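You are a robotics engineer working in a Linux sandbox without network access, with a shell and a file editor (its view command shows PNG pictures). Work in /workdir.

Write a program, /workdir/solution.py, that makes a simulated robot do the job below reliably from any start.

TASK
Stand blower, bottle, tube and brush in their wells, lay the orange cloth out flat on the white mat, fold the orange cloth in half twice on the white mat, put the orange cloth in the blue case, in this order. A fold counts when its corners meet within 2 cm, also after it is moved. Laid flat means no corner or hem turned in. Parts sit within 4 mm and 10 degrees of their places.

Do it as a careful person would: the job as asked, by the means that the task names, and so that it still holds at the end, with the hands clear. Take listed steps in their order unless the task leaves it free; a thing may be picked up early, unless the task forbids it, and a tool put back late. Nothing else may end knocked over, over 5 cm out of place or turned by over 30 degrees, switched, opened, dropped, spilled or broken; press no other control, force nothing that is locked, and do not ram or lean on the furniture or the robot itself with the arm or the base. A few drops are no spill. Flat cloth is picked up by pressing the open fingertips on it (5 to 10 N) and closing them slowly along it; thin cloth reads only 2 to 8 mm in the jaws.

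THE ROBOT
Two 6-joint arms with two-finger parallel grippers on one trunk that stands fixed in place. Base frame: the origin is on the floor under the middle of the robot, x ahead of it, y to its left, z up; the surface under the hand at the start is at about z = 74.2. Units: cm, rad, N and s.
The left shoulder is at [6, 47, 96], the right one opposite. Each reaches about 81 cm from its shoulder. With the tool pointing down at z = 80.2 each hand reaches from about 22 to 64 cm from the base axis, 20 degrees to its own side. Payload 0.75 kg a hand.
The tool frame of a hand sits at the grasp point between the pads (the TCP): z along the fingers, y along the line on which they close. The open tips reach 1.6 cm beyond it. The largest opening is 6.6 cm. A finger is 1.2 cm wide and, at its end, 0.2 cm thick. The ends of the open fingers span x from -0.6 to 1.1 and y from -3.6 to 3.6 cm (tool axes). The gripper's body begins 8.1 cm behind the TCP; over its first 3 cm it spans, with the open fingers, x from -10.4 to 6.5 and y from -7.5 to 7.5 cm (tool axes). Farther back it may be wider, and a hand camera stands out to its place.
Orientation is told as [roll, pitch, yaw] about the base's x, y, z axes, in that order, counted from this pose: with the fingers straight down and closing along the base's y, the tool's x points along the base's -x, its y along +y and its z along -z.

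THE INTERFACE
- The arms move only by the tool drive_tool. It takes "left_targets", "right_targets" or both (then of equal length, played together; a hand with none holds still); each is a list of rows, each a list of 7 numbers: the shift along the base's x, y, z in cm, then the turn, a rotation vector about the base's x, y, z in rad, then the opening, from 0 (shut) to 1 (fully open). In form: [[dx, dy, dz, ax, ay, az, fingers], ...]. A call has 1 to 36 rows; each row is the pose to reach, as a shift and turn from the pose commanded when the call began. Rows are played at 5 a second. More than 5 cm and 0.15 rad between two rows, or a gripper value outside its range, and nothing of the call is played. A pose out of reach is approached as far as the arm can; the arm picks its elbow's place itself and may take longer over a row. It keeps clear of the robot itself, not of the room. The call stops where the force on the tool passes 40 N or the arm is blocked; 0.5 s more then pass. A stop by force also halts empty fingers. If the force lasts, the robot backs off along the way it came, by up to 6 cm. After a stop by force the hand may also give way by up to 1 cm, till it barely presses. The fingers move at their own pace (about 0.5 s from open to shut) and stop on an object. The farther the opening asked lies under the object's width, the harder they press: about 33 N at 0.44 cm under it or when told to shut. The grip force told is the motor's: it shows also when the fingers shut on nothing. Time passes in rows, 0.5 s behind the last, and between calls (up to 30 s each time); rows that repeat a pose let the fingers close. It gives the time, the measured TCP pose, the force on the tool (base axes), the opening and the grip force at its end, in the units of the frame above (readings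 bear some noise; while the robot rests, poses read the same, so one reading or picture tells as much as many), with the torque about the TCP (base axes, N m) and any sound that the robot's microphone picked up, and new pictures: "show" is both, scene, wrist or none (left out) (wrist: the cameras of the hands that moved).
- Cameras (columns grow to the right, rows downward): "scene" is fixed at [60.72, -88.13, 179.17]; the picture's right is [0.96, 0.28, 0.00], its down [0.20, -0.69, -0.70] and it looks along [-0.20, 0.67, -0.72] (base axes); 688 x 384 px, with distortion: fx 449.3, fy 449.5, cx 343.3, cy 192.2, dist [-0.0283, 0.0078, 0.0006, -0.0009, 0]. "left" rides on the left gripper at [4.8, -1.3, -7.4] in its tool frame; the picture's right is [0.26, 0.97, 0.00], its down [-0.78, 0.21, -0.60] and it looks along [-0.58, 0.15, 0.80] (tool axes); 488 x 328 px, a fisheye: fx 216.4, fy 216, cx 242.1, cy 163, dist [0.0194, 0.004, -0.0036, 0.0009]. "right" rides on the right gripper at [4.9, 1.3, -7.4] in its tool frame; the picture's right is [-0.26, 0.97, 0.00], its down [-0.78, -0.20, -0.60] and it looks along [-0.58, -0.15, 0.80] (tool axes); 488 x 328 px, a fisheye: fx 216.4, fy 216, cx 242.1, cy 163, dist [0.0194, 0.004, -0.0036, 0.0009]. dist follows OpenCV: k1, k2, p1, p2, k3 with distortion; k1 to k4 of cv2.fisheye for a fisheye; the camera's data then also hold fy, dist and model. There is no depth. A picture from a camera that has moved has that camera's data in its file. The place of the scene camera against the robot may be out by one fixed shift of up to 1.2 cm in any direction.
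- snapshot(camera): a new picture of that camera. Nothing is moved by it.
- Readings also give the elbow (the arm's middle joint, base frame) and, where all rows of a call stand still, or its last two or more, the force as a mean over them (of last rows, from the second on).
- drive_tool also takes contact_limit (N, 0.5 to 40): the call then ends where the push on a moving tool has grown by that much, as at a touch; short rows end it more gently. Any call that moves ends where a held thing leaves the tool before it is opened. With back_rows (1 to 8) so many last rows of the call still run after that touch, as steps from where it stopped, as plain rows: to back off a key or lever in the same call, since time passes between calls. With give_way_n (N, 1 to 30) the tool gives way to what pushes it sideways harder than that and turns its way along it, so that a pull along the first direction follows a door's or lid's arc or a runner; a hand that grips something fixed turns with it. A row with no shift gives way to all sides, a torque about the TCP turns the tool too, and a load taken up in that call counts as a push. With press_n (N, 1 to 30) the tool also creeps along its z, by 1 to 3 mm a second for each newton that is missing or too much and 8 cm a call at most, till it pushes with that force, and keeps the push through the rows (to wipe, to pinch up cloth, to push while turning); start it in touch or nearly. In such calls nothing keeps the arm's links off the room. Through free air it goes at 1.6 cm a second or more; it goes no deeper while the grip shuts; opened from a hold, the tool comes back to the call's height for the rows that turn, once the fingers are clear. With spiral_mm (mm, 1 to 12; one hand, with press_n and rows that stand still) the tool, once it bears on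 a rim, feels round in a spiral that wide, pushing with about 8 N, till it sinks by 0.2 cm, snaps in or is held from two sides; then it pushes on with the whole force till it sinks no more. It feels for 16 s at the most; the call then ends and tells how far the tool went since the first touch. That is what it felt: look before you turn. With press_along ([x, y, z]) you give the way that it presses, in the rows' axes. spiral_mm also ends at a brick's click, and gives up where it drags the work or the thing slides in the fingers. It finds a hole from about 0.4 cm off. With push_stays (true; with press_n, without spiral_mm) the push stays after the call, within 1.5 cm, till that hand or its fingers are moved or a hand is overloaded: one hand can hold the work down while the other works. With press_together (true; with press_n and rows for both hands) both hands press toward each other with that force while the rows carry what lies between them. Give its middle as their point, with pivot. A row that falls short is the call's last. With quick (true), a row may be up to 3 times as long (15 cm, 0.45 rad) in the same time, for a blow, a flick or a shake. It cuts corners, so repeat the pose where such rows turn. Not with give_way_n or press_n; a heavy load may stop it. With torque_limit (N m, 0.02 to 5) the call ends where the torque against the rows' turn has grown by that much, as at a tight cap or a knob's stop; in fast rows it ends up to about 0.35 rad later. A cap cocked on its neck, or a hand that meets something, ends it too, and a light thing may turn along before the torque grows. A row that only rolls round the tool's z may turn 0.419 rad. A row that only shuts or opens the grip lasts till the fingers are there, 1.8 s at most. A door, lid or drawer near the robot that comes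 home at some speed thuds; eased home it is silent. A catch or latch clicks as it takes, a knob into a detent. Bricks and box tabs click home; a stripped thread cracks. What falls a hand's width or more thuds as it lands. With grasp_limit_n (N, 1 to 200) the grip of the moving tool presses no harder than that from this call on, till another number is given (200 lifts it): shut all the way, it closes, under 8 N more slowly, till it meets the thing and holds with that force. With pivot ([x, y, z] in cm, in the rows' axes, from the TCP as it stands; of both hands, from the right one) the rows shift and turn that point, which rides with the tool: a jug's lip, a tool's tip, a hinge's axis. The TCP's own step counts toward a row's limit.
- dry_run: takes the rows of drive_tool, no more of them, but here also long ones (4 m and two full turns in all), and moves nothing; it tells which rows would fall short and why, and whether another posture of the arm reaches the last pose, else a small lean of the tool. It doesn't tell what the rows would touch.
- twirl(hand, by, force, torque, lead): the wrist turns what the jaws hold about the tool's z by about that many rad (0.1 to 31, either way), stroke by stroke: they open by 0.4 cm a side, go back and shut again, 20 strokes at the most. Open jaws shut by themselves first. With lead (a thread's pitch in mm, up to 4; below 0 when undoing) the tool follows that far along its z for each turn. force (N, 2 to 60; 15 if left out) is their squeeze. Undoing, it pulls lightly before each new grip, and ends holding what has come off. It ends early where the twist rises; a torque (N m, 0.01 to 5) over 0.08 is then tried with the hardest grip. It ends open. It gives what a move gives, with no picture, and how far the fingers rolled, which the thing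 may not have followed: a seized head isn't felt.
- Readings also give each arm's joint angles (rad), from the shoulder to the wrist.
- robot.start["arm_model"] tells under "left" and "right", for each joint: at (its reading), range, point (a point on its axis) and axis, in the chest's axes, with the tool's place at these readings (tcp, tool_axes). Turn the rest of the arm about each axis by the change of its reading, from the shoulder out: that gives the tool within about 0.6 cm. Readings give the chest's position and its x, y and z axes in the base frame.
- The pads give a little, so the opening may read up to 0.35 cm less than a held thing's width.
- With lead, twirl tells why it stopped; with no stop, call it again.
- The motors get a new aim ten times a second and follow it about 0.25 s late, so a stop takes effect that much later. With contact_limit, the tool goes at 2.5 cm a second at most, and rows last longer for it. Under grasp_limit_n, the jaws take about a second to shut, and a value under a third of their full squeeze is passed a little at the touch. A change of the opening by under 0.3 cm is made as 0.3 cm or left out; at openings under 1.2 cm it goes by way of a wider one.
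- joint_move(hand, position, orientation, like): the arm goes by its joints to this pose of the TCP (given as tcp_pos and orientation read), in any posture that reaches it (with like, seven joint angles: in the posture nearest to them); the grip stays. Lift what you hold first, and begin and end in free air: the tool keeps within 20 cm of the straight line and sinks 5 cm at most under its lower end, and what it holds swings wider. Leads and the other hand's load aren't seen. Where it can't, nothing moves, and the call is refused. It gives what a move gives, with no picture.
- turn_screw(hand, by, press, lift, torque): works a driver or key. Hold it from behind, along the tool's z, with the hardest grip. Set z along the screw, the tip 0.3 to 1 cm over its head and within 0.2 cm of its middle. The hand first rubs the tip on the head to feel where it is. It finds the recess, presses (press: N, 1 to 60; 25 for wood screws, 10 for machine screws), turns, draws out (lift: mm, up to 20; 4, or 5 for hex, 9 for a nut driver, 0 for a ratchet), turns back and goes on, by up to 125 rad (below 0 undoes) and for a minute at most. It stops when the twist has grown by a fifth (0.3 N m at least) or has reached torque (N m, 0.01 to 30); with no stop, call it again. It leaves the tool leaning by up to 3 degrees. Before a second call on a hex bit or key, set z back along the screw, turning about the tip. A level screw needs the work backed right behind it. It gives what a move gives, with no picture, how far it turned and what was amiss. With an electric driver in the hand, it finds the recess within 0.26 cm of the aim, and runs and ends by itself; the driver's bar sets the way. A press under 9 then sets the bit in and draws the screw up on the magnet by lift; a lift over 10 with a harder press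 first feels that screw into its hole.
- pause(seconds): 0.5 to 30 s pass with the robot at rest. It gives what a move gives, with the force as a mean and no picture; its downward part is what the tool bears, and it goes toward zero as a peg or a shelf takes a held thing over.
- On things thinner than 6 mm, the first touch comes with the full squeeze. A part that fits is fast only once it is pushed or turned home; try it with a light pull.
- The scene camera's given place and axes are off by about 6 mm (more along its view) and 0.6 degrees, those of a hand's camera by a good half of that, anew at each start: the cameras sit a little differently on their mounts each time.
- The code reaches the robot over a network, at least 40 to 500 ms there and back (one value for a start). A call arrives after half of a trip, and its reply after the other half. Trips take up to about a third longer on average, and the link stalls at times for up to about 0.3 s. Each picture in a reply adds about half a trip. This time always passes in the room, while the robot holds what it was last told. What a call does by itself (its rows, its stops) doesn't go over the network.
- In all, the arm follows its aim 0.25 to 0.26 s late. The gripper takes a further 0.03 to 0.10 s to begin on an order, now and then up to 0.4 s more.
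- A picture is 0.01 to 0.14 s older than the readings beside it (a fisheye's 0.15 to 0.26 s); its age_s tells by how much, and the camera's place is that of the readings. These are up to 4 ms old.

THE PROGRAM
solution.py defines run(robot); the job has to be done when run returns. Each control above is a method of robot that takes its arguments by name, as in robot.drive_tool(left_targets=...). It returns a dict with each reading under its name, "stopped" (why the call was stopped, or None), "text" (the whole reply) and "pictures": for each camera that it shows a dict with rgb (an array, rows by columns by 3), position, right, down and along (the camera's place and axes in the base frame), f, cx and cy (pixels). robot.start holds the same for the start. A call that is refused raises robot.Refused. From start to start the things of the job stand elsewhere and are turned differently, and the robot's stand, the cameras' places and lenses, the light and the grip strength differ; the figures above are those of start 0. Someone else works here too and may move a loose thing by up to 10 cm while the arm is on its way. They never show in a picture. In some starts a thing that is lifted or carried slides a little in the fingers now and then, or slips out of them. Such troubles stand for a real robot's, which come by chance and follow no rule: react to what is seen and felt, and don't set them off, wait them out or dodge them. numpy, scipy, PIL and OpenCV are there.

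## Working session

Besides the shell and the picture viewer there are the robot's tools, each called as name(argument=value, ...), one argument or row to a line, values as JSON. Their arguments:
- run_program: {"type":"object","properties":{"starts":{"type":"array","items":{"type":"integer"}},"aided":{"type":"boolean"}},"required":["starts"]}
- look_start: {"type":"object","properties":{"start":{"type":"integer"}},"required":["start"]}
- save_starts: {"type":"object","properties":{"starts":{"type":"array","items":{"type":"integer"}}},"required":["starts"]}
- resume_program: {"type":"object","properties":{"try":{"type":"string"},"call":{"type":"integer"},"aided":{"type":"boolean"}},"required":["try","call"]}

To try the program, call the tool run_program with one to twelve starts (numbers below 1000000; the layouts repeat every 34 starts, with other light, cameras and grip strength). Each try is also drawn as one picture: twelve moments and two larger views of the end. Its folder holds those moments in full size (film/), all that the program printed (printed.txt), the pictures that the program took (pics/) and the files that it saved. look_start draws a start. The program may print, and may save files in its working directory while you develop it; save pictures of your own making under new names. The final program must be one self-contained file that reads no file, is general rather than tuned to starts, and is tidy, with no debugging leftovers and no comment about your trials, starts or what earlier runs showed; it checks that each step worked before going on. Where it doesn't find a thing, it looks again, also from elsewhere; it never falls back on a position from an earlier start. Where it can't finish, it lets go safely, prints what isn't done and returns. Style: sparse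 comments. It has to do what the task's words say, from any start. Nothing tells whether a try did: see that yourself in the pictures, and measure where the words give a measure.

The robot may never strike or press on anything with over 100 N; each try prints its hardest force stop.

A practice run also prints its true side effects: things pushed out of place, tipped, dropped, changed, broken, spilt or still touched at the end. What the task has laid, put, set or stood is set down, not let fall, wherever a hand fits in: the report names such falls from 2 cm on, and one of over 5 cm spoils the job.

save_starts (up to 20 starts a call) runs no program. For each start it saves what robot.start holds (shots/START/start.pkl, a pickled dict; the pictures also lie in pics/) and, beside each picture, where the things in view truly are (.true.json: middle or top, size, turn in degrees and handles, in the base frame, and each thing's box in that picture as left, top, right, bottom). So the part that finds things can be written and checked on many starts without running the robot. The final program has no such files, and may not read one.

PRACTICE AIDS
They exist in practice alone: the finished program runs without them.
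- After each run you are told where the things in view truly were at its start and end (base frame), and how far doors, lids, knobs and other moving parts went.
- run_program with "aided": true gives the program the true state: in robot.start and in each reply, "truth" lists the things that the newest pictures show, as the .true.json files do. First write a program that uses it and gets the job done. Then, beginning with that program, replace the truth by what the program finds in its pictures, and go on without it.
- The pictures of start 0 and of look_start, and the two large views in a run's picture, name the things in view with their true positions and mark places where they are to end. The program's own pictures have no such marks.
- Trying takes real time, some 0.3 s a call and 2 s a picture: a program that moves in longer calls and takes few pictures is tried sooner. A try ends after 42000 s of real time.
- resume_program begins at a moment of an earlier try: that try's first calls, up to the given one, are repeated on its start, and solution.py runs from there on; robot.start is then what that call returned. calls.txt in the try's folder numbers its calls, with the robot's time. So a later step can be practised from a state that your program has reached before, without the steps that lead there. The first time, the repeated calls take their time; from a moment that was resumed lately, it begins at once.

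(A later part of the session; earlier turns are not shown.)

```bash
cd /workdir && cat src/a_core.py
```

```text
"""Packs a cleaning kit: four items into their wells, then a cloth, spread and folded twice, into the case."""
import copy
import itertools

import cv2
import numpy as np
from scipy import ndimage, optimize
from scipy.spatial.transform import Rotation

TABLE_Z, MAT_Z = 74.0, 74.2
MAT_HALF = 19.5
NEAR_EDGE, FAR_WALL, SIDE_WALL = -23.5, 31.5, 61.5  # the table's bounds, from the middle of the mat
STAND_X, STAND_Z = 18.0, 83.4  # the front edge of the plate that carries the arms
UP = np.array([0.0, 0.0, 1.0])
TOOL_DOWN = np.diag([-1.0, 1.0, -1.0])
JOINTS = [0, 1, 3, 4, 5, 6]
FULL_OPEN = 6.6
HAND_LENGTH, EASY_REACH = 21.6, 57.5
TIP = np.array([0.26, 0.0, 1.6])


class Trouble(Exception):
    """A step that cannot be done."""


class OutOfReach(Trouble):
    pass


# ---------------------------------------------------------------- geometry

def rot(vector):
    return cv2.Rodrigues(np.asarray(vector, float))[0]


def rotvec(matrix):
    return Rotation.from_matrix(matrix).as_rotvec()


def orthonormal(matrix):
    u, _, v = np.linalg.svd(np.asarray(matrix, float))
    return u @ v


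def norm(v):
    return np.linalg.norm(v, axis=-1)


def unit(v):
    v = np.asarray(v, float)
    return v / (norm(v)[..., None] + 1e-12)


def at_height(xy, z):
    xy = np.asarray(xy, float)
    return np.concatenate([xy[..., :2], np.broadcast_to(z, xy.shape[:-1])[..., None]], -1)


def heading(angle):
    return np.array([np.cos(angle), np.sin(angle), 0.0])


def bearing(v):
    return np.arctan2(v[1], v[0])


def cross(a, b):
    return a[..., 0] * b[..., 1] - a[..., 1] * b[..., 0]


def wrap(angle, period=2 * np.pi):
    return (angle + period / 2) % period - period / 2


def attitude(yaw, tilt=0.0, roll=0.0):
    """Fingers down, swung by tilt towards the bearing yaw, then rolled about their own axis."""
    return rot(UP * yaw) @ rot([0, -tilt, 0]) @ rot(UP * roll) @ TOOL_DOWN


def sample(image, uv):
    uv = np.asarray(uv, np.float32)
    flat = uv.reshape(-1, 1, 2) if uv.ndim != 3 else uv
    out = cv2.remap(image, flat, None, cv2.INTER_LINEAR, borderValue=(np.nan,) * 4)
    return out.reshape(uv.shape[:-1] + image.shape[2:])


def peak(profile, score=None):
    """Sub-sample place and height of each row's maximum."""
    score = np.nan_to_num(profile if score is None else score)
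    rows = np.arange(len(profile))
    j = np.clip(score.argmax(1), 1, profile.shape[1] - 2)
    a, b, c = (np.nan_to_num(profile[rows, j + k]) for k in (-1, 0, 1))
    shift = np.clip(0.5 * (a - c) / np.minimum(a - 2 * b + c, -1e-6), -1, 1)
    return j + shift, np.where((b >= a) & (b >= c), score[rows, j], 0)


# ---------------------------------------------------------------- cameras

BLACK, WHITE, GREEN, TEAL, YELLOW, ORANGE, RED, BLUE = range(8)
# each colour as it is lit plainly, with a sheen, and in shade
PALETTE = np.array([[(32, 32, 32)] * 3, [(130, 130, 130)] * 3, [(82, 116, 95), (82, 116, 95), (40, 58, 46)],
                    [(35, 105, 102), (110, 152, 150), (32, 58, 56)], [(137, 115, 29), (190, 172, 100), (70, 58, 18)],
                    [(165, 88, 38), (190, 125, 85), (80, 42, 18)], [(100, 38, 32), (150, 90, 84), (55, 24, 21)],
                    [(70, 105, 155), (110, 135, 170), (25, 45, 75)]], np.float32)


def tint(rgb):
    level = rgb.mean(-1, keepdims=True)
    return np.concatenate([(rgb - level) / (3 * level + 12), 0.08 * np.log(np.clip(level, 32, 130))], -1)


def likeness(rgb):
    """How much each pixel is of each colour of the palette."""
    tints = tint(PALETTE).reshape(-1, 4)
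    score = (tint(rgb) @ tints.T - 0.5 * norm(tints) ** 2) / 0.03**2
    score = np.exp(score.reshape(rgb.shape[:-1] + PALETTE.shape[:2]).max(-1) - score.max(-1, keepdims=True))
    return score / score.sum(-1, keepdims=True)


class View:
    """A picture with the pose of its camera."""

    def __init__(self, picture):
        self.rgb = picture["rgb"]
        self.p = np.array(picture["position"], float)
        self.R = orthonormal(np.array([picture["right"], picture["down"], picture["along"]]).T)
        self.f = np.array([picture["f"], picture.get("fy", picture["f"])])
        self.c = np.array([picture["cx"], picture["cy"]])
        self.dist = np.r_[picture.get("dist", []), np.zeros(5)]
        self.fisheye = picture.get("model") == "fisheye"
        self.white = np.ones(3)
        self.hidden = None

    def placed(self, p, R):
        view = copy.copy(self)
        view.p, view.R = p, R
        return view

    def project(self, points):
        X = (np.asarray(points, float) - self.p) @ self.R
        k = self.dist
        if self.fisheye:
            r = np.hypot(X[..., 0], X[..., 1]) + 1e-9
            t = np.minimum(np.arctan2(r, X[..., 2]), 1.6)
            bent = t * (1 + t**2 * (k[0] + t**2 * (k[1] + t**2 * (k[2] + t**2 * k[3]))))
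            return X[..., :2] * (bent / r)[..., None] * self.f + self.c
        depth = np.maximum(X[..., 2], 1.0)
        x, y = np.clip(X[..., 0] / depth, -2, 2), np.clip(X[..., 1] / depth, -2, 2)
        r2 = x * x + y * y
        s = 1 + r2 * (k[0] + r2 * (k[1] + r2 * k[4]))
        return np.stack([x * s + 2 * k[2] * x * y + k[3] * (r2 + 2 * x * x),
                         y * s + k[2] * (r2 + 2 * y * y) + 2 * k[3] * x * y], -1) * self.f + self.c

    def rays(self, uv):
        m = (np.asarray(uv, float) - self.c) / self.f
        k = self.dist
        if self.fisheye:
            t = r = norm(m) + 1e-9
            for _ in range(5):
                t = r / (1 + t**2 * (k[0] + t**2 * (k[1] + t**2 * (k[2] + t**2 * k[3]))))
            return np.concatenate([m * (np.sin(t) / r)[..., None], np.cos(t)[..., None]], -1) @ self.R.T
        x, y = m[..., 0], m[..., 1]
        for _ in range(5):
            r2 = x * x + y * y
            s = 1 + r2 * (k[0] + r2 * (k[1] + r2 * k[4]))
            x, y = ((m[..., 0] - 2 * k[2] * x * y - k[3] * (r2 + 2 * x * x)) / s,
                    (m[..., 1] - k[2] * (r2 + 2 * y * y) - 2 * k[3] * x * y) / s)
        return unit(np.stack([x, y, np.ones_like(x)], -1)) @ self.R.T

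    def on_plane(self, uv, z):
        ray = self.rays(uv)
        return self.p + ray * ((z - self.p[2]) / np.minimum(ray[..., 2], -1e-3))[..., None]

    def colours(self, blur=0.7):
        rgb = cv2.GaussianBlur(self.rgb.astype(np.float32), (0, 0), blur) / self.white.astype(np.float32)
        if self.hidden is not None:
            rgb[self.hidden] = np.nan
        return rgb

    def across(self, points, tangents, reach):
        """Pixel strips that cross an outline from its left to its right."""
        uv = self.project(points)
        t = unit(self.project(points + 0.02 * unit(tangents)) - uv)
        normal = np.c_[-t[:, 1], t[:, 0]]
        steps = np.arange(-reach, reach + 0.1, 0.5)
        return uv, normal, steps, uv[:, None] + normal[:, None] * steps[None, :, None]

    def edges(self, points, outward, colours, reach):
        """Looks near these points for where their colours end; gives which were found, the pixels and normals."""
        uv, normal, steps, strips = self.across(points, np.cross(outward, points - self.p), reach + 4)
        rgb = sample(self.colours(0.5), strips)
        change = norm(rgb[:, 10:-6] - rgb[:, 6:-10])
        ends = (change > 7) & (change >= ndimage.maximum_filter1d(change, 3))
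        if colours is not None:
            inner, outer = rgb[:, 4:-12] + 4, rgb[:, 12:-4] + 4
            brighter = np.log(inner.mean(-1) / outer.mean(-1)) * np.where(colours == BLACK, -1, 1)[:, None]
            richer = ((tint(inner) - tint(outer))[..., :3] * unit(tint(PALETTE[colours, :1])[..., :3])).sum(-1)
            ends &= np.where(colours[:, None] <= WHITE, brighter > 0.12, richer > 0.02)
        j, height = peak(change, np.where(ends, np.sqrt(change) * (1 - 0.05 * np.abs(steps[8:-8])), 0))
        return height > 0, uv + normal * (steps[8] + 0.5 * j)[:, None], normal


def greenness(rgb):
    return (rgb[..., 1] - rgb[..., 0]) / (rgb.sum(-1) + 20)


class Grid:
    """A top view of a level plane; rows run along x and columns along y."""

    def __init__(self, centre, half, step):
        half = np.broadcast_to(half, 2)
        self.step = step
        self.origin = np.asarray(centre[:2], float) - half
        self.shape = tuple(int(round(2 * h / step)) + 1 for h in half)
        self.xy = self.origin + step * np.stack(np.indices(self.shape), -1)

    def draw(self, view, image, z):
        return sample(image, view.project(at_height(self.xy, z)))

    def cell(self, xy):
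        return (np.asarray(xy)[..., :2] - self.origin) / self.step


# ---------------------------------------------------------------- the mat as a landmark

class Mat:
    def __init__(self, centre, yaw):
        self.centre, self.yaw = at_height(centre, MAT_Z), yaw
        self.R = rot(UP * yaw)
        along = np.arange(-17, 17.1)
        sides = [heading(yaw + k * np.pi / 2) for k in range(4)]
        self.edge = np.vstack([self.centre + MAT_HALF * n + np.outer(along, np.cross(n, UP)) for n in sides])
        self.tangent = np.repeat([np.cross(n, UP) for n in sides], len(along), 0)

    def point(self, x, y, z=0.0):
        return self.centre + self.R @ np.array([x, y, z], float)

    def local(self, points):
        return (at_height(points, MAT_Z) - self.centre) @ self.R[:, :2]

    def ground(self, points):
        return np.where(np.abs(self.local(points)).max(-1) < MAT_HALF, MAT_Z, TABLE_Z)

    def on_table(self, points, margin=0.0):
        x, y = np.moveaxis(self.local(points), -1, 0)
        return (x > NEAR_EDGE + margin) & (x < FAR_WALL - margin) & (np.abs(y) < SIDE_WALL - margin)

    @classmethod
    def find(cls, views):
        """The best match of a white square in a green surround, or None."""
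        grid = Grid((48, 0), (50, 60), 0.5)
        evidence = np.zeros((2,) + grid.shape, np.float32)
        for view in views:
            top = np.nan_to_num(grid.draw(view, view.colours(), MAT_Z))
            green = (greenness(top) > 0.075) & (top[..., 1] > top[..., 2])
            white = ~green & (top.min(-1) > 0.7 * top.max(-1)) & (top.min(-1) > 0.62 * np.percentile(top.min(-1), 95))
            evidence += np.array([white, green]) * (1.0 if view.fisheye else 2.0)
        offsets = Grid((0, 0), 30, 0.5).xy
        best = (0.0, None, None)
        for yaw in np.radians(np.arange(-44, 46, 2)):
            reach = np.abs(offsets @ rot(UP * yaw)[:2, :2]).max(-1)
            inner = ((reach > MAT_HALF - 4) & (reach < MAT_HALF)).astype(np.float32)
            outer = ((reach > MAT_HALF) & (reach < MAT_HALF + 3)).astype(np.float32)
            sums = [cv2.filter2D(evidence[0] - evidence[1], -1, k / k.sum(), borderType=cv2.BORDER_CONSTANT)
                    for k in (inner, -outer)]
            score = np.minimum(sums[0], -sums[1]) + 0.5 * (sums[0] - sums[1])
            i = np.unravel_index(score.argmax(), score.shape)
            if score[i] > best[0]:
                best = (score[i], grid.xy[i], yaw)
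        return cls(best[1], best[2]) if best[0] > 0.5 else None

    def edges_in(self, view, reach):
        """Edge points of the mat, the pixels where they show, and the edge normals there."""
        uv, normal, steps, strips = view.across(self.edge, self.tangent, reach + 4)
        rgb = sample(view.colours(), strips)
        red, green = rgb[..., 0], greenness(rgb)
        fits = ((green[:, :-12] - green[:, 12:] > 0.05) & (green[:, :-12] > 0.07) & (np.abs(green[:, 12:]) < 0.07)
                & (red[:, 12:] > 1.5 * red[:, :-12]) & (red[:, :-12] > 15) & (rgb[:, :-12, 1] > rgb[:, :-12, 2]))
        rise = red[:, 8:-4] - red[:, 4:-8]
        j, height = peak(rise, np.where(fits, rise, 0))
        found = height > 8
        return self.edge[found], (uv + normal * (steps[6] + 0.5 * j)[:, None])[found], normal[found]

    def white_in(self, view):
        inside = self.centre + 0.85 * (self.edge - self.centre)
        rgb = sample(view.rgb.astype(np.float32), view.project(inside))
        rgb = rgb[(rgb.min(-1) > 70) & (rgb.min(-1) > 0.7 * rgb.max(-1)) & (rgb.max(-1) < 250)]
        return rgb / rgb.mean(-1, keepdims=True)


def finger_outline():
    """Points and tangents on the outline of the open fingertips, in tool axes."""
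    runs = (([-0.22, 3.33, 1.59], [0.74, 3.33, 1.59], np.linspace(0.25, 0.75, 6), -1),
            ([-0.22, 3.33, 1.59], [-0.574, 3.425, 0.59], np.linspace(0.3, 3, 10), 1),
            ([0.74, 3.586, 1.59], [0.947, 4.005, 0.59], np.linspace(0.3, 2.5, 10), -1))
    points, tangents = [], []
    for side in (-1, 1):
        for a, b, steps, sense in runs:
            a, b = np.multiply(a, [1, side, 1]), np.multiply(b, [1, side, 1])
            points += [a + (b - a) * t for t in steps]
            tangents += [(b - a) * sense * side] * len(steps)
    return np.array(points), np.array(tangents)


# ---------------------------------------------------------------- one arm

class Arm:
    """Kinematics, calibration and motion of one arm. Poses are true TCP poses unless named nominal."""

    # joint zeros, base shift, base tilt, link lengths, camera shift, camera turn, tool shift
    PRIOR = np.r_[0.04, 0.015, 0.015, [0.04] * 3, 2.0, 2.0, 0.6, [0.01] * 2, [0.2] * 2, [0.5] * 3, [0.006] * 3, [0.05] * 3]
    FRICTION = np.array([2.0, 19.5, 5.5, 2.0, 3.5, 1.0]) / 1000

    def __init__(self, rig, name):
        self.rig, self.name = rig, name
        self.side = 1 if name == "left" else -1
        start = rig.reading
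        model = start["arm_model"][name]
        chest, axes = np.array(start["chest position"]), orthonormal(np.array(start["chest axes"]).T)
        self.q0 = np.array(model["at"])[JOINTS]
        self.limits = np.array(model["range"])[JOINTS]
        self.points = chest + np.array(model["point"])[JOINTS] @ axes.T
        self.axes = unit(np.array(model["axis"])[JOINTS]) @ axes.T
        self.p0, self.R0 = chest + axes @ model["tcp"], axes @ orthonormal(np.array(model["tool_axes"]).T)
        self.shoulder = self.points[1]
        self.errors = np.zeros(len(self.PRIOR))
        self.play = np.zeros(6)
        self.grip = 1.0
        self.white = np.ones(3)
        self.hidden = None
        self.mount = None
        self.sightings = []
        self.finger_edges = None

    # -- model

    @property
    def q(self):
        return np.array(self.rig.reading[self.name + "_joint angles"])[JOINTS]

    @property
    def opening(self):
        return self.rig.reading[self.name + "_opening"]

    @property
    def pose(self):
        return self.forward(self.q)[:2]

    @property
    def tip(self):
        p, R = self.pose
        return p + R @ TIP

    @property
    def closing(self):
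        return bearing(self.pose[1][:, 1])

    @property
    def slope(self):
        return self.pose[1][2, 1]

    @property
    def force(self):
        return np.array(self.rig.reading[self.name + "_contact_force"])

    def forward(self, q, errors=None):
        """TCP, tool axes, and the points and axes of the joints."""
        e = self.errors if errors is None else errors
< truncated 7 characters > R = rot([e[9], e[10], 0])
        t = self.shoulder - R @ self.shoulder + e[6:9]
        points, axes = np.empty((6, 3)), np.empty((6, 3))
        for i in range(6):
            if i in (2, 3):
                t = t + R @ unit(self.points[i] - self.points[i - 1]) * e[9 + i]
            points[i], axes[i] = R @ self.points[i] + t, R @ self.axes[i]
            R = R @ rot(self.axes[i] * (q[i] + e[i] - self.q0[i]))
            t = points[i] - R @ self.points[i]
        return R @ (self.p0 + self.R0 @ e[19:22]) + t, R @ self.R0, points, axes

    def nominal(self, q):
        return self.forward(q, np.zeros_like(self.errors))[:2]

    def inverse(self, p, R, q=None, slack=False):
        """Joint readings for a pose, well inside the joints' ranges, or None; with slack, near enough will do."""
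        if q is None:
            yaw = bearing(p - 20 * R[:, 2] - self.shoulder)
            roll = rotvec(attitude(yaw).T @ R)[2]
            q = np.array([-self.side * yaw, 0.3, 1.3, 0, 1.2, roll * np.sign(self.axes[5] @ self.R0[:, 2])])
        low, high = self.limits[:, 0] + 0.08, self.limits[:, 1] - 0.08
        low[2] = 0.3 if slack else 0.45
        for _ in range(25):
            now, turn, points, axes = self.forward(q)
            miss = np.r_[p - now, 20 * rotvec(R @ turn.T)]
            if np.abs(miss).max() < 0.005:
                return q
            J = np.vstack([np.cross(axes, now - points).T, 20 * axes.T])
            step = np.linalg.solve(J.T @ J + 0.05 * np.eye(6), J.T @ miss)
            q = np.clip(q + step * min(1, 0.5 / np.abs(step).max()), low, high)
        return q if slack and np.abs(miss).max() < 1.5 else None

    def leaning(self, tip, closing, leans):
        """The first of these leans (level vectors, rad) that leaves the arm an easy reach, else the best."""
        tilts = norm(leans)[:, None]
        along = unit(leans) * np.sin(tilts) - UP * np.cos(tilts)
        wrist = tip - HAND_LENGTH * along - self.shoulder - self.errors[6:9]
        reach = norm(wrist) + 0.25 * np.maximum(0.0, -wrist[:, 2])
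        best = np.argmin(np.maximum(reach, EASY_REACH))
        z = along[best]
        y = unit(np.cross(z, heading(closing + np.pi / 2)))
        R = np.array([np.cross(y, z), y, z]).T
        return (tip - R @ TIP, R), reach[best]

    def hand(self, tip, closing, lean=np.zeros(3)):
        """A pose with the fingertips at tip and tool y along the bearing closing, leaning out as far as the reach needs."""
        outward = heading(bearing(tip - self.shoulder))
        return self.leaning(tip, closing, lean + np.outer(np.linspace(0, 1.3, 200), outward))[0]

    def level_hand(self, tip, closing, lean=np.zeros(3)):
        """As hand, but with both fingertips at one height; None where no such pose reaches."""
        across = heading(closing + np.pi / 2)
        outward = across * np.sign(across @ (tip - self.shoulder))
        pose, reach = self.leaning(tip, closing, np.outer(np.arange(lean @ outward, 0.76, 0.02), outward))
        return pose if reach < EASY_REACH + 0.8 else None

    def reach(self, pose):
        """How far the wrist lies from the shoulder."""
        p, R = pose
        return norm(p + R @ TIP - HAND_LENGTH * R[:, 2] - self.shoulder - self.errors[6:9])

    def reaches(self, *poses):
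        """Whether these poses keep the elbow and the wrist bent."""
        return all(self.reach(pose) < EASY_REACH + 0.8 and (q := self.inverse(*pose)) is not None and q[4] > 0.17 for pose in poses)

    def camera(self, p, R, errors=None):
        e = self.errors if errors is None else errors
        return p + R @ (self.mount[0] + e[13:16]), R @ rot(e[16:19]) @ self.mount[1]

    def view(self, reading):
        view = View(reading["pictures"][self.name])
        view.q = np.array(reading[self.name + "_joint angles"])[JOINTS]
        view.opening = reading[self.name + "_opening"]
        view.white = self.white
        p, R = self.nominal(view.q)
        if self.mount is None:
            self.mount = R.T @ (view.p - p), R.T @ view.R
        view.hidden = self.hidden if view.opening > FULL_OPEN - 0.3 else None
        # the camera's given place is finer than the joint readings
        _, _, points, axes = self.forward(view.q, np.zeros_like(self.errors))
        J = np.vstack([np.cross(axes, view.p - points).T, 20 * axes.T])
        miss = np.r_[view.p - p - R @ self.mount[0], 20 * rotvec(view.R @ (R @ self.mount[1]).T)]
        view.q = view.q + np.linalg.solve(J.T @ J + 25 * np.eye(6), J.T @ miss)
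        return self.corrected(view)

    def corrected(self, view, errors=None):
        tool = self.forward(view.q, errors)[:2]
        view = view.placed(*self.camera(*tool, errors))
        view.tool = tool
        return view

    # -- calibration

    def fit(self, scale):
        def misses(e):
            parts = [e / self.PRIOR * scale]
            for view, (points, pixels, normal) in self.sightings:
                parts.append(0.5 * ((self.corrected(view, e).project(points) - pixels) * normal).sum(1))
            if self.finger_edges:
                view, points, pixels, normal = self.finger_edges
                seen = view.placed(*self.camera(np.zeros(3), np.eye(3), e)).project(points)
                parts.append(0.7 * ((seen - pixels) * normal).sum(1))
            return np.concatenate(parts)

        for _ in range(3):
            r = misses(self.errors)
            J = np.array([misses(self.errors + d) - r for d in np.diag(self.PRIOR * 0.01)]).T / 0.01
            weight = 1 / (1 + (r / scale) ** 2)
            weight[:len(self.PRIOR)] = 1
            self.errors = self.errors - self.PRIOR * np.linalg.solve(J.T * weight @ J, J.T * weight @ r)
        return np.median(np.abs(r[len(self.PRIOR):])) * 2

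    def calibrate(self, views, mat):
        """Fits the arm's errors to the mat's edges and the outline of the fingers; gives the miss in pixels."""
        backdrop = np.percentile([view.rgb.mean(-1) for view in views], 80, axis=0).astype(np.float32)
        backdrop = cv2.GaussianBlur(backdrop, (0, 0), 0.7)
        outline, tangents = finger_outline()
        for reach in (45, 25, 12, 5, 3):
            self.sightings = [(view, mat.edges_in(self.corrected(view), reach)) for view in views]
            if reach < 30:
                in_hand = views[0].placed(*self.camera(np.zeros(3), np.eye(3)))
                uv, normal, steps, strips = in_hand.across(outline, tangents, reach + 1)
                grey = sample(backdrop, strips)
                j, height = peak(grey[:, 4:] - grey[:, :-4])
                found = height > 8
                pixels = uv + normal * (steps[2] + 0.5 * j)[:, None]
                self.finger_edges = views[0], outline[found], pixels[found], normal[found]
            miss = self.fit(reach / 10)
        blobs = ndimage.label(backdrop < 0.4 * np.percentile(backdrop, 90))[0]
        rim = np.r_[blobs[-1], blobs[:, 0], blobs[:, -1]]
        self.hidden = ndimage.binary_dilation(ndimage.binary_fill_holes(np.isin(blobs, rim[rim > 0])), iterations=3)
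        whites = np.vstack([mat.white_in(self.corrected(view)) for view in views])
        if len(whites) > 20:
            self.white = np.median(whites, 0)
        return miss if sum(len(s[1][0]) for s in self.sightings) > 150 else np.inf

    # -- motion

    def lead(self, q, play):
        """How far the joints must be told past q to get there against sag and friction."""
        _, _, points, _ = self.forward(q)
        arm = norm((0.45 * points[2] + 0.55 * points[5] - self.shoulder)[:2])
        return q + self.FRICTION * play - np.array([0, 0.0006 * arm, 0, 0, 0, 0])

    def sweep(self, start, end, shares):
        """Poses on the way between two, swung about the shoulder and with the wrist kept off its stop."""
        ends = []
        for p, R in (start, end):
            yaw = bearing(p - self.shoulder)
            R = rot(-UP * yaw) @ R
            lean = unit(np.cross(R[:, 2], UP)) * np.arccos(np.clip(-R[2, 2], -1, 1))
            ends.append(np.r_[yaw, norm((p - self.shoulder)[:2]), p[2], lean, rotvec(rot(-lean) @ R @ TOOL_DOWN)[2]])
        change = ends[1] - ends[0]
        if abs(wrap(change[-1])) < 0.6:
            change[-1] = wrap(change[-1])
        return [(at_height(self.shoulder + x[1] * heading(x[0]), x[2]), rot(UP * x[0]) @ rot(x[3:6]) @ attitude(x[6]))
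                for x in ends[0] + np.outer(shares, change)]

    def passes(self, start, end):
        return self.reaches(*self.sweep(start, end, np.linspace(0.1, 0.9, 9)))

    def rows(self, poses, grips):
        """Rows of drive_tool that take the true tool through these poses, with the joints and their play at the end."""
        q, play = self.q, self.play
        p0, R0 = self.nominal(self.lead(q, play))
        rows, last = [], np.zeros(6)
        for (p, R), grip in zip(poses, grips):
            ahead = self.inverse(p, R, q, slack=True)
            if ahead is None:
                raise OutOfReach(f"the {self.name} hand cannot reach {np.round(p)}")
            play = np.clip(play + (ahead - q) / np.maximum(0.15 * self.FRICTION, 0.001), -1, 1)
            q = ahead
            p, R = self.nominal(self.lead(q, play))
            step = np.r_[p - p0, rotvec(R @ R0.T)] - last
            last = last + step / max(1, norm(step[:3]) / 4.9, norm(step[3:]) / 0.145)
            rows.append([*map(float, last), float(grip)])
        return rows, q, play


class Rig:
    """The robot: both arms, their cameras and the scene camera."""

    def __init__(self, robot):
        self.robot = robot
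        self.reading = robot.start
        self.left, self.right = Arm(self, "left"), Arm(self, "right")
        self.arms = self.left, self.right
        self.scene_pose = None
        self.scene_white = np.ones(3)

    def call(self, tool, **arguments):
        try:
            reply = getattr(self.robot, tool)(**arguments)
        except self.robot.Refused as refusal:
            raise Trouble(f"{tool} was refused: {refusal}") from refusal
        self.reading = {**self.reading, **reply}
        return reply

    def look(self, arm):
        return arm.view({**self.reading, **self.call("snapshot", camera=arm.name)})

    def scene(self, reply=None):
        view = View((reply or self.call("snapshot", camera="scene"))["pictures"]["scene"])
        view.white = self.scene_white
        return view.placed(*self.scene_pose) if self.scene_pose else view

    def follow(self, paths, grips=None, rest=1, **options):
        """Plays equally long lists of poses, one for each arm; gives the reason for a stop, if any."""
        grips = grips or {}
        paths = {arm: list(path) + [path[-1]] * rest for arm, path in paths.items()}
        count = len(next(iter(paths.values())))
        openings = {arm: np.r_[np.linspace(arm.grip, grips.get(arm, arm.grip), count - rest + 1)[1:],
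                               [grips.get(arm, arm.grip)] * rest] for arm in paths}
        for arm, path in paths.items():
            if count > 36:
                arm.rows(path, openings[arm])
        for part in np.array_split(np.arange(count), -(-count // 36)):
            before = {arm: arm.q for arm in paths}
            plans = {arm: arm.rows([path[i] for i in part], openings[arm][part]) for arm, path in paths.items()}
            reply = self.call("drive_tool", **{arm.name + "_targets": plan[0] for arm, plan in plans.items()}, **options)
            for arm, (_, q, play) in plans.items():
                # a joint that has not moved has only taken up play
                taken_up = np.clip(play + (q - arm.q) / arm.FRICTION, -1, 1)
                arm.play = play if reply["stopped"] else np.where(np.abs(arm.q - before[arm]) > 0.005, play, taken_up)
                arm.grip = openings[arm][part[-1]]
            if reply["stopped"]:
                return reply["stopped"]
        return None

    def move(self, routes, grips=None, step=2.5, rest=1, **options):
        """Sweeps each arm through its list of poses, all in step."""
        def rows_for(arm, leg):
            poses = arm.sweep(*routes[arm][leg:leg + 2], np.linspace(0, 1, 7))
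            return 6 * max(max(norm(b[0] - a[0]) / step, norm(rotvec(b[1] @ a[1].T)) / min(0.1, 0.06 * step))
                           for a, b in zip(poses, poses[1:]))

        routes = {arm: [arm.pose] + list(route) for arm, route in routes.items()}
        paths = {arm: [] for arm in routes}
        for leg in range(len(next(iter(routes.values()))) - 1):
            shares = np.linspace(0, 1, int(max(rows_for(arm, leg) for arm in routes)) + 2)[1:]
            for arm, route in routes.items():
                paths[arm] += arm.sweep(*route[leg:leg + 2], shares)
        return self.follow(paths, grips, rest, **options)

    def trace(self, routes, grips=None, step=2.0, rest=1, leans=None, **options):
        """Moves the fingertips through lists of (point, bearing of closing), all in step."""
        nodes, leans = {}, {**dict.fromkeys(routes, np.zeros(3)), **(leans or {})}
        for arm, route in routes.items():
            closing = route[0][1] + wrap(arm.closing - route[0][1])
            nodes[arm] = np.array([[*arm.tip, closing]] + [[*point, angle] for point, angle in route])
        misfit = {arm: rotvec(arm.pose[1] @ arm.hand(n[0, :3], n[0, 3], leans[arm])[1].T) for arm, n in nodes.items()}
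        rows = np.max([np.maximum(norm(np.diff(n[:, :3], axis=0)) / step, np.abs(np.diff(n[:, 3])) / 0.09)
                       for n in nodes.values()], axis=0)
        rows[0] = max(rows[0], max(norm(m) for m in misfit.values()) / 0.08, 1)
        marks = np.r_[0, np.cumsum(rows)]
        times = np.linspace(0, marks[-1], int(marks[-1]) + 2)[1:]
        paths = {arm: [] for arm in routes}
        for arm, n in nodes.items():
            for time in times:
                node = np.array([np.interp(time, marks, column) for column in n.T])
                R = rot(misfit[arm] * max(0, 1 - time / marks[1])) @ arm.hand(node[:3], node[3], leans[arm])[1]
                paths[arm].append((node[:3] - R @ TIP, R))
        return self.follow(paths, grips, rest, **options)

    def go(self, arm, *poses, grip=None, **options):
        return self.move({arm: poses}, None if grip is None else {arm: grip}, **options)

    def lower(self, arm, pose, heights, **options):
        """Comes down towards a pose in stages, each of which corrects what friction left of the last."""
        for height in heights:
            if self.go(arm, (pose[0] + height * UP, pose[1]), step=0.8, **options):
                return False
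        return True

    def fingers(self, grips, rows=2, **options):
        """Sets the openings and leaves the arms as they are."""
        targets = {arm.name + "_targets": [[0.0] * 6 + [float(g)] for g in np.r_[np.linspace(arm.grip, grip, rows + 1)[1:], grip]]
                   for arm, grip in grips.items()}
        for arm, grip in grips.items():
            arm.grip = grip
        return self.call("drive_tool", **targets, **options)
```

```bash
cd /workdir && cat src/e_outline.py && python3 both.py 050_start3 | head -80
```

```text
# ---------------------------------------------------------------- seeing cloth

SIDE = 29.8
# after no, one and two folds: least and most area, shortest and longest sides, deepest dent
SHAPES = ((815, 920, (28.0, 31.5), 1.0),
          (390, 470, ([13.2, 28, 13.2, 28], [15.9, 31, 15.9, 31]), 1.3),
          (180, 245, (12.8, 16.1), 1.5))


def warmth(rgb):
    return (rgb[..., 0] - rgb[..., 1]) / (rgb.sum(-1) + 20)


class Vertex:
    """A place where the outline turns sharply; it may be a corner of the cloth or only the end of a fold."""

    def __init__(self, outline, index):
        self.index = index
        self.point = outline.at(index)
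        self.ways, self.runs, lines, bends = [], [], [], []
        for sense in (1, -1):
            points = outline.at(index + sense * np.arange(3, 14))
            way = np.linalg.svd(points - points.mean(0))[2][0]
            way *= np.sign(way @ (points[-1] - points[0]))
            self.ways.append(way)
            lines.append(points.mean(0))
            bends.append(np.abs(cross(way, points - points.mean(0))).max())
            self.runs.append(outline.straight_run(index, sense))
        self.angle = np.arccos(np.clip(self.ways[0] @ self.ways[1], -1, 1))
        self.outward = -unit(self.ways[0] + self.ways[1])
        tip = lines[0] + self.ways[0] * cross(lines[1] - lines[0], self.ways[1]) / (cross(*self.ways) + 1e-6)
        self.blunt, self.bend = norm(tip - self.point), max(bends)
        self.score = np.exp(-((self.angle - np.pi / 2) / 0.3) ** 2 - (self.blunt / 0.8) ** 2 - (self.bend / 0.25) ** 2)


class Outline:
    """The outline of the cloth on the table, counterclockwise, as some pictures agree on it."""

    STEP = 0.25

    def __init__(self, views, centre):
        self.views = views
        self.grid = Grid(centre, 42, 0.14)
        cloth, bare = np.any([self.cover(view) for view in views], 0)
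        mask = cv2.morphologyEx((cloth & ~bare).astype(np.uint8), cv2.MORPH_CLOSE, np.ones((3, 3)))
        contours = cv2.findContours(mask, cv2.RETR_EXTERNAL, cv2.CHAIN_APPROX_NONE)[0]
        self.area = max(map(cv2.contourArea, contours), default=0) * self.grid.step**2
        if self.area < 50:
            raise Lost("the cloth is not in sight")
        contour = max(contours, key=cv2.contourArea)
        self.mask = cv2.drawContours(np.zeros_like(mask), [contour], -1, 1, -1) > 0
        self.centre = at_height(self.grid.xy[self.mask].mean(0), MAT_Z)
        self.whole = np.sum(ndimage.binary_dilation(self.mask, iterations=2) & ~cloth & ~bare) < 25
        points = ndimage.gaussian_filter1d(self.grid.origin + self.grid.step * contour[:, 0, ::-1], 1.2, axis=0, mode="wrap")
        if cross(points, np.roll(points, -1, 0)).sum() < 0:
            points = points[::-1]
        length = np.r_[0, np.cumsum(norm(np.diff(points, axis=0)))]
        self.points = at_height(np.c_[[np.interp(np.arange(0, length[-1], self.STEP), length, c) for c in points.T]].T, MAT_Z)
        ahead, behind = (unit(np.roll(self.points, shift, 0) - self.points) for shift in (-7, 7))
        sharpness = np.where(cross(ahead, behind) > 0, (ahead * behind).sum(1), -1)
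        peaks = (sharpness > -0.8) & (sharpness == ndimage.maximum_filter1d(sharpness, 13, mode="wrap"))
        self.vertices = [Vertex(self, index) for index in np.flatnonzero(peaks)]

    def cover(self, view):
        """Where the picture shows cloth, and where it shows that there is none."""
        rgb = self.grid.draw(view, view.colours(), MAT_Z + 0.1)
        warm = warmth(rgb) > 0.085
        return warm, ~warm & ((rgb.max(-1) > 85) | (greenness(rgb) > 0.06))

    def moved_in(self, view):
        return np.sum(ndimage.binary_erosion(self.mask, iterations=9) & self.cover(view)[1]) * self.grid.step**2 > 14

    def at(self, index):
        return self.points[index % len(self.points)]

    def straight_run(self, index, sense):
        """For how many steps from this point on the outline stays about straight."""
        points = self.at(index + sense * np.arange(int(SIDE / self.STEP) + 4))
        for count in range(8, len(points), 2):
            chord = points[count] - points[0]
            if np.abs(cross(unit(chord), points[:count] - points[0])).max() > 0.3 + 0.03 * norm(chord):
                break
        return count - 2

    def depth(self, points):
        """How far points lie inside the outline."""
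        contour = self.points[:, :2].astype(np.float32)
        return np.array([cv2.pointPolygonTest(contour, (float(x), float(y)), True) for x, y, _ in np.atleast_2d(points)])

    def quad(self):
        """Where straight lines fitted to the four sides meet, counterclockwise from the near right."""
        corners = at_height(cv2.boxPoints(cv2.minAreaRect(self.points[:, :2].astype(np.float32))), MAT_Z)
        middle = corners.mean(0)
        corners = np.array(sorted(corners, key=lambda corner: bearing(corner - middle)))
        for _ in range(2):
            lines = []
            for a, b in zip(corners, np.roll(corners, -1, 0)):
                share, inside = (self.points - a) @ (b - a) / norm(b - a) ** 2, cross(unit(b - a), self.points - a)
                near = self.points[(np.abs(share - 0.5) < 0.42) & (inside < 4)]
                if len(near) < 8:
                    return corners
                fit = cv2.fitLine(near[:, :2].astype(np.float32), cv2.DIST_L1, 0, 0.01, 0.01).ravel()
                lines.append((at_height(fit[2:], MAT_Z), at_height(fit[:2], 0.0)))
            corners = np.array([p + u * cross(q - p, v) / (cross(u, v) + 1e-6) for (p, u), (q, v) in zip(lines[-1:] + lines, lines)])
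        return corners

    def sides(self):
        """The lengths of the right, far, left and near side."""
        return norm(np.roll(self.quad(), -1, 0) - self.quad())

    def yaw(self):
        near_right, far_right, far_left, near_left = self.quad()
        return bearing(far_right + far_left - near_right - near_left)

    def dents(self):
        """How far the outline falls short of its four corners, and of its sides at the most."""
        corners = self.quad()
        along = np.vstack([np.linspace(a, b, 21)[2:-2] for a, b in zip(corners, np.roll(corners, -1, 0))])
        return -self.depth(corners), -self.depth(along).min()

    def is_folded(self, times):
        """Whether this is the outline of the whole cloth, a half or a quarter of it, with nothing turned in or standing out."""
        least, most, (short, long), dent = SHAPES[times]
        sides, (corners, along) = self.sides(), self.dents()
        return (self.whole and least < self.area < most and corners.max() < dent and along < dent + 0.3
                and np.all(sides > short) and np.all(sides < long))
runs/050_start3
SEEN 0 698.9 area 433 True (0.5, 75.7) 0:0.63*0 1:0.78 2:0.79 3:0.73*1
   sides [14.62 28.91 14.95 30.03] [1.06 0.13 0.18 0.59] 0.46 pairs [29.8   0.69 29.4   0.85 30.21 29.  ] own [[29.4, -12.6, 74.3], [29.3, 17.2, 74.3], [28.9, 17.6, 74.7], [29.1, -11.8, 74.3]] open 0.5 top 75.7
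  down [ 0.08  0.2   0.38 74.43 11.2 ]
  closing None [(0.33, 10.6)]
  pinched [(0.33, 10.1)] 721.5 own [[28.5, -9.0, 74.3], [29.0, 14.4, 74.3], [28.5, 14.5, 74.6], [28.4, -8.2, 74.4]] open 0.41 top 77.7
pinch mid [28.49  2.98] 0:(-0.1 -11.9 0.1) 1:(0.4 11.5 0.1) 2:(-0.1 11.6 0.4) 3:(-0.2 -11.1 0.2) pairs [23.41  0.59 22.7   0.81 23.5  22.61] [(0.33, 10.1)] top 77.7
hang mid [29.62  4.36] 0:(0.2 -0.9 0.2) 1:(0.5 0.0 1.7) 2:(-1.0 1.9 2.1) 3:(0.4 -1.0 1.6) pairs [1.77 2.45 3.26 1.42 3.59 1.01] [(0.33, 10.5)] top 90.9
low mid [29.07  2.56] 0:(0.1 1.1 0.1) 1:(0.3 1.2 0.3) 2:(-0.5 1.4 0.6) 3:(0.0 -3.7 0.3) pairs [0.3  0.88 5.13 4.81 0.84 4.91] [(0.33, 10.1)] top 82.6
down mid [28.97  0.48] 0:(0.4 1.7 0.1) 1:(0.2 0.7 0.2) 2:(-0.5 0.8 0.4) 3:(-0.2 -3.1 0.1) pairs [1.02 0.73 3.92 4.84 1.31 3.82] [(0.33, 10.0)] top 79.7
free mid [28.97  0.51] 0:(0.4 1.6 0.1) 1:(0.2 0.7 0.2) 2:(-0.5 0.7 0.3) 3:(-0.2 -3.1 0.1) pairs [1.02 0.71 3.82 4.74 1.29 3.72] [] top 77.0
SEEN 1 746.8 area 224 True (0.26, 77.0) 0:0.33 1:0.00 2:0.00 3:0.00 4:0.27 5:0.05*0
   sides [15.08 14.75 14.85 15.99] [1.41 1.05 0.92 1.09] 0.46 pairs [1.02 0.71 3.82 4.74 1.29 3.72] own [[29.5, 2.1, 74.3], [29.3, 1.1, 74.4], [28.6, 1.2, 74.5], [28.9, -2.6, 74.3]] open 0.26 top 77.0
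CALL [30]
  down [-0.09  0.05  1.86 74.32  7.9 ]
  closing None [(0.3, 32.9)]
  pinched [(0.3, 32.5)] 763.0 own [[29.4, 2.8, 74.3], [29.0, 1.7, 74.4], [28.4, 1.4, 74.7], [28.8, -2.0, 74.3]] open 0.23 top 77.9
pinch mid [28.79  1.03] 0:(0.5 1.8 0.1) 1:(0.1 0.7 0.2) 2:(-0.5 0.4 0.5) 3:(-0.1 -3.0 0.1) pairs [1.17 0.73 3.45 4.84 1.77 3.71] [(0.3, 32.5)] top 77.9
up mid [28.57 -0.87] 0:(0.2 1.8 0.1) 1:(0.0 0.6 0.2) 2:(-0.5 0.6 0.8) 3:(0.2 -3.1 0.9) pairs [1.22 0.78 3.77 4.96 1.56 3.77] [(0.3, 32.8)] top 84.2
wall mid [ 29.37 -13.02] 0:(0.4 1.4 0.1) 1:(0.1 0.1 0.4) 2:(-0.4 0.2 0.6) 3:(-0.2 -1.6 1.8) pairs [1.37 0.55 2.17 3.5  1.53 2.22] [(0.3, 33.1)] top 85.3
over mid [ 28.52 -19.59] 0:(0.2 1.5 0.3) 1:(0.1 0.1 0.4) 2:(-0.2 0.4 0.9) 3:(-0.0 -2.0 0.6) pairs [1.31 0.62 2.33 3.42 1.32 2.11] [(0.3, 32.7)] top 82.7
down mid [ 29.04 -20.52] 0:(0.4 1.5 0.3) 1:(0.2 0.1 0.4) 2:(-0.2 0.3 0.8) 3:(-0.2 -1.8 0.6) pairs [1.42 0.6  2.11 3.37 1.43 1.95] [(0.3, 33.1)] top 78.8
free mid [ 29.07 -20.47] 0:(0.3 1.5 0.4) 1:(0.1 0.1 0.4) 2:(-0.2 0.2 0.9) 3:(-0.3 -1.9 0.6) pairs [1.41 0.59 2.12 3.46 1.48 2.05] [] top 77.5
SEEN 2 798.4 area 233 True (0.26, 77.5) 0:0.52 1:0.59 2:0.44 3:0.14*0
   sides [15.2  14.72 15.43 15.6 ] [0.12 0.35 0.03 0.89] 0.23 pairs [1.41 0.59 2.12 3.46 1.48 2.05] own [[29.5, -19.0, 74.6], [29.3, -20.4, 74.6], [29.0, -20.3, 75.1], [28.9, -22.4, 74.8]] open 0.26 top 77.5
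```

```bash
cd /workdir && cp -r src src_bak4 && python3 - <<'E'
s=open('e31.py').read()
s=s.replace("go((0,8),(3,15.5),rest=4)","go((0,8),(3.5,18.5),rest=4)").replace("go((1,13),(-3,10),(-9,5))","go((2.5,16.5),(-2,14.3),(-6,11),(-10,6))")
open('e32.py','w').write(s)
E
./build.sh e32.py; grep -n -A12 "second_fold" runs/045_start3/log.txt | cut -c1-260 | head -50; cat src/b_survey.py
```

```text
16:STEP second_fold
17-  down [ 0.04  0.24  0.78 74.45 14.1 ]
18-  closing None [(0.82, 32.9)]
19-  pinched [(0.82, 33.3)] 714.9 own [[28.8, -9.6, 74.3], [28.7, 15.8, 74.3], [28.3, 15.8, 74.9], [28.7, -8.7, 74.4]] open 0.44 top 77.1
20-  hang own [[34.0, 12.4, 76.5], [33.9, 12.6, 76.8], [31.3, 13.3, 77.9], [34.1, 12.2, 78.4]] open 0.1 top 92.6 [0.78]
21-  down own [[31.9, 5.7, 74.5], [30.7, 6.1, 74.3], [29.3, 5.9, 75.4], [31.2, 4.0, 75.4]] open 0.26 top 78.4
22-  case [ 36.7  -27.99  -0.  ] 0.5
23-SEEN 3 739.0 area 226 True (0.27, 76.9) 0:0.89 1:0.67 2:0.41 3:0.71
24-   shape 2 [15.14 14.67 15.47 15.27] [0.43 0.48 0.92 0.7 ] 0.3 pairs [1.32 1.93 2.69 2.05 2.83 2.51] CALL [52]
25-STEP stow
26-  down [-0.03  0.25  0.36 74.51  8.6 ]
27-  closing None [(0.4, 6.2)]
28-  pinched [(0.4, 6.0)] 755.1 own [[32.0, 7.0, 74.4], [30.6, 7.2, 74.3], [29.4, 5.6, 74.7], [30.4, 4.5, 74.6]] open 0.24 top 78.1


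# ---------------------------------------------------------------- getting to know the workplace

class Cell(Rig):
    """The robot in its workplace, with everything measured against the mat."""

    def __init__(self, robot):
        super().__init__(robot)
        self.mat = None

    def home(self, arm):
        p = arm.shoulder + np.array([25.0, -9.0 * arm.side, 6.0])
        return p, attitude(bearing(p - arm.shoulder))

    def park(self, *arms):
        routes = {}
        for arm in arms:
            p, R = arm.pose
            routes[arm] = [(at_height(p, max(p[2], 92.0)), R), self.home(arm)]
        self.move(routes, step=3.5)

    def radial(self, arm, p, tilt=0.0, roll=0.0):
        return np.asarray(p, float), attitude(bearing(p - arm.shoulder), tilt, roll)

    def find_mat(self):
        start = self.robot.start
        views = [self.scene(start)] + [arm.view(start) for arm in self.arms]
        for lean in (0.0, 0.3, None):
            self.mat = Mat.find(views)
            if self.mat:
                return
            if lean is None:
                raise Trouble("the white mat is not to be seen")
            for arm in self.arms:
                self.go(arm, (self.home(arm)[0] + 6 * UP, attitude(-arm.side * (0.9 - 2 * lean), lean)))
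                views.append(self.look(arm))
            views.append(self.scene())

    def calibration_views(self, arm, plan):
        views = []
        for reach, turn, z, tilt, roll in plan:
            yaw = bearing(self.mat.centre - arm.shoulder) + arm.side * turn
            pose = at_height(arm.shoulder + reach * heading(yaw), z), attitude(yaw, tilt, arm.side * roll)
            try:
                self.go(arm, pose, step=3.5, rest=2)
            except OutOfReach:
                continue
            views.append(self.look(arm))
        return views

    def calibrate(self):
        self.find_mat()
        plans = ([(32, 0.0, 101, 0.05, 0.0), (40, 0.45, 101, -0.25, -1.1), (50, 0.35, 99, 0.0, -1.0), (50, 0.0, 100, -0.3, 0.0),
                  (47, -0.2, 96, 0.0, 0.9), (40, -0.15, 94, 0.4, 0.6), (46, 0.0, 108, 0.35, -0.4)],
                 [(36, 0.2, 104, 0.0, -0.4), (52, 0.1, 97, -0.2, -0.5), (44, -0.1, 99, 0.1, 0.5), (36, -0.1, 96, 0.2, 0.2)])
        self.park(*self.arms)
        for arm in self.arms:
            views = []
            for plan in plans:
                views += self.calibration_views(arm, plan)
                if views and arm.calibrate(views, self.mat) < 0.45:
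                    break
            else:
                raise Trouble(f"the {arm.name} camera does not make out the mat")
            if arm is self.left:
                self.mat = Mat(self.mat.centre[:2] - arm.errors[6:8], self.mat.yaw)
                arm.errors[6:8] = 0
                arm.calibrate(views, self.mat)
            self.park(arm)
        self.calibrate_scene()

    def calibrate_scene(self):
        given = self.scene()
        prior = np.r_[[1.5] * 3, [0.015] * 3]
        x = np.zeros(6)

        def moved(x):
            return given.placed(given.p + x[:3], rot(x[3:]) @ given.R)

        for reach in (14, 6, 3):
            points, pixels, normal = self.mat.edges_in(moved(x), reach)
            x = optimize.least_squares(
                lambda x: np.r_[((moved(x).project(points) - pixels) * normal).sum(1), 0.5 * x / prior],
                x, x_scale=prior, loss="soft_l1", f_scale=reach / 8).x
        view = moved(x)
        self.scene_pose = view.p, view.R
        whites = self.mat.white_in(view)
        if len(whites) > 20:
            self.scene_white = np.median(whites, 0)
```

resume_program(
  try="045_start3",
  call=405,
  aided=true,
)

```text
start 3: the program ran to its end; ended at 780 s after 55 calls; force stops 0; side effects: none; picture: runs/051_start3/film.png
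truly, at the start (base frame, cm): black air blower middle [65.7, 27.0, 79.4], turned -166.0 degrees; white spray bottle middle [56.9, 35.1, 79.1], turned 154.0 degrees; yellow swab tube middle [44.6, 55.5, 78.2], turned 93.0 degrees; red keyboard brush middle [54.5, 29.1, 78.6], turned -87.0 degrees; orange cloth middle [31.4, 35.8, 75.7], its own corners [[27.6, 35.3, 74.1], [34.2, 29.2, 74.1], [34.2, 30.2, 76.7], [34.9, 48.3, 74.2]], 24% lying open; white mat top [43.5, 6.0, 74.2], turned -90.0 degrees; blue case top [37.0, -27.5, 74.4], turned -90.0 degrees; blue case middle [40.2, -27.5, 75.5], turned -90.0 degrees
truly, at the end (base frame, cm): black air blower middle [51.3, -19.9, 79.8], turned 75.0 degrees; white spray bottle middle [51.5, -26.3, 79.5], turned 95.0 degrees; yellow swab tube middle [51.3, -31.6, 78.6], turned 29.0 degrees; red keyboard brush middle [51.4, -36.6, 79.0], turned -137.0 degrees; orange cloth middle [36.2, -27.9, 75.0], its own corners [[29.1, -20.4, 74.7], [29.3, -21.4, 74.9], [28.8, -21.6, 75.6], [28.9, -22.0, 74.6]], 27% lying open; white mat top [43.5, 6.0, 74.2], turned -90.0 degrees; blue case top [36.8, -27.9, 74.4], turned -90.0 degrees; blue case middle [40.0, -27.9, 75.5], turned -90.0 degrees
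```

```bash
cd /workdir && python3 both.py 051_start3 | head -80
```

```text
runs/051_start3
SEEN 0 698.8 area 434 True (0.5, 75.7) 0:0.68*0 1:0.82 2:0.79 3:0.75*1
   sides [14.61 28.93 14.96 30.09] [1.06 0.08 0.21 0.55] 0.49 pairs [29.8   0.69 29.4   0.85 30.21 29.  ] own [[29.4, -12.6, 74.3], [29.3, 17.2, 74.3], [28.9, 17.6, 74.7], [29.1, -11.8, 74.3]] open 0.5 top 75.7
  down [ 0.21  0.15  0.39 74.41 11.4 ]
  closing None [(0.35, 6.1)]
  pinched [(0.35, 5.6)] 717.2 own [[28.7, -9.3, 74.3], [29.0, 14.5, 74.3], [28.5, 14.5, 74.6], [28.6, -8.6, 74.3]] open 0.41 top 77.4
pinch mid [28.59  2.83] 0:(-0.0 -12.1 0.1) 1:(0.3 11.7 0.1) 2:(-0.2 11.7 0.4) 3:(-0.1 -11.4 0.1) pairs [23.8   0.58 23.1   0.71 23.8  23.1 ] [(0.35, 5.6)] top 77.4
hang mid [29.47  5.43] 0:(-0.2 -1.0 3.1) 1:(0.6 -0.1 4.6) 2:(-1.0 1.9 5.0) 3:(0.5 -0.9 4.5) pairs [1.92 2.59 3.22 1.57 3.56 0.81] [(0.35, 6.0)] top 93.8
low mid [28.82 -2.09] 0:(-0.2 0.1 0.2) 1:(0.4 1.3 0.1) 2:(-0.7 2.0 0.2) 3:(0.6 -3.2 0.2) pairs [1.35 1.31 5.36 3.4  1.96 4.51] [(0.35, 5.6)] top 84.2
down mid [28.97 -1.89] 0:(-0.4 -0.0 0.1) 1:(0.3 1.3 0.1) 2:(-0.4 2.2 0.2) 3:(0.4 -3.5 0.2) pairs [1.48 1.22 5.76 3.49 2.3  4.7 ] [(0.35, 5.5)] top 79.9
free mid [28.97 -1.97] 0:(-0.4 0.0 0.1) 1:(0.3 1.3 0.1) 2:(-0.4 2.0 0.2) 3:(0.4 -3.4 0.3) pairs [1.48 0.99 5.46 3.5  2.   4.71] [] top 77.1
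SEEN 1 739.4 area 211 True (0.25, 77.1) 0:0.35 1:0.12 2:0.47 3:0.75*2
   sides [15.39 14.   15.24 13.89] [0.67 0.95 0.89 0.17] 0.31 pairs [1.48 0.99 5.46 3.5  2.   4.71] own [[28.7, -2.0, 74.3], [29.4, -0.7, 74.3], [28.7, 0.0, 74.4], [29.5, -5.4, 74.5]] open 0.25 top 77.1
CALL [30]
  down [ 0.14  0.17  2.02 74.34  9.4 ]
  closing None [(0.82, 24.3)]
  pinched [(0.82, 24.8)] 755.8 own [[29.0, -0.2, 74.3], [29.5, 0.0, 74.4], [28.9, -0.1, 74.9], [29.8, -5.2, 74.3]] open 0.2 top 77.6
pinch mid [29.19 -1.32] 0:(-0.3 1.2 0.1) 1:(0.2 1.4 0.2) 2:(-0.4 1.3 0.7) 3:(0.5 -3.8 0.1) pairs [0.55 0.79 5.21 5.06 0.62 5.21] [(0.82, 24.8)] top 77.6
up mid [28.87 -2.49] 0:(-0.4 0.7 0.1) 1:(0.2 1.0 0.2) 2:(-0.5 1.0 0.7) 3:(0.6 -2.9 0.3) pairs [0.68 0.86 4.07 3.74 0.68 3.92] [(0.62, 18.2)] top 84.2
wall mid [ 29.59 -13.77] 0:(-0.2 0.4 0.2) 1:(0.2 -0.2 0.8) 2:(-0.4 0.4 1.5) 3:(0.4 -0.7 0.7) pairs [0.94 1.1  1.58 1.35 1.32 0.55] [(0.62, 18.2)] top 85.5
over mid [ 29.02 -19.62] 0:(-0.0 0.9 0.3) 1:(0.3 -0.0 0.5) 2:(-0.2 -0.0 1.2) 3:(-0.0 -0.8 0.3) pairs [0.97 0.86 1.22 1.7  1.29 0.88] [(0.62, 18.8)] top 82.8
down mid [ 28.92 -21.29] 0:(0.1 1.0 0.4) 1:(0.3 -0.1 0.7) 2:(-0.2 -0.1 1.2) 3:(-0.1 -0.6 0.4) pairs [1.16 0.71 0.95 1.61 1.39 0.71] [(0.6, 18.2)] top 78.4
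free mid [ 28.92 -21.29] 0:(0.1 1.0 0.5) 1:(0.3 -0.0 0.7) 2:(-0.2 -0.2 1.4) 3:(-0.1 -0.6 0.4) pairs [1.04 0.88 1.08 1.62 1.53 0.78] [] top 76.6
SEEN 2 780.0 area 239 True (0.27, 76.6) 0:0.82 1:0.40 2:0.90 3:0.64*0
   sides [15.49 15.11 15.59 15.75] [0.12 0.5  0.3  0.45] 0.15 pairs [1.04 0.88 1.08 1.62 1.53 0.78] own [[29.1, -20.4, 74.7], [29.3, -21.4, 74.9], [28.8, -21.6, 75.6], [28.9, -22.0, 74.6]] open 0.27 top 76.6
```

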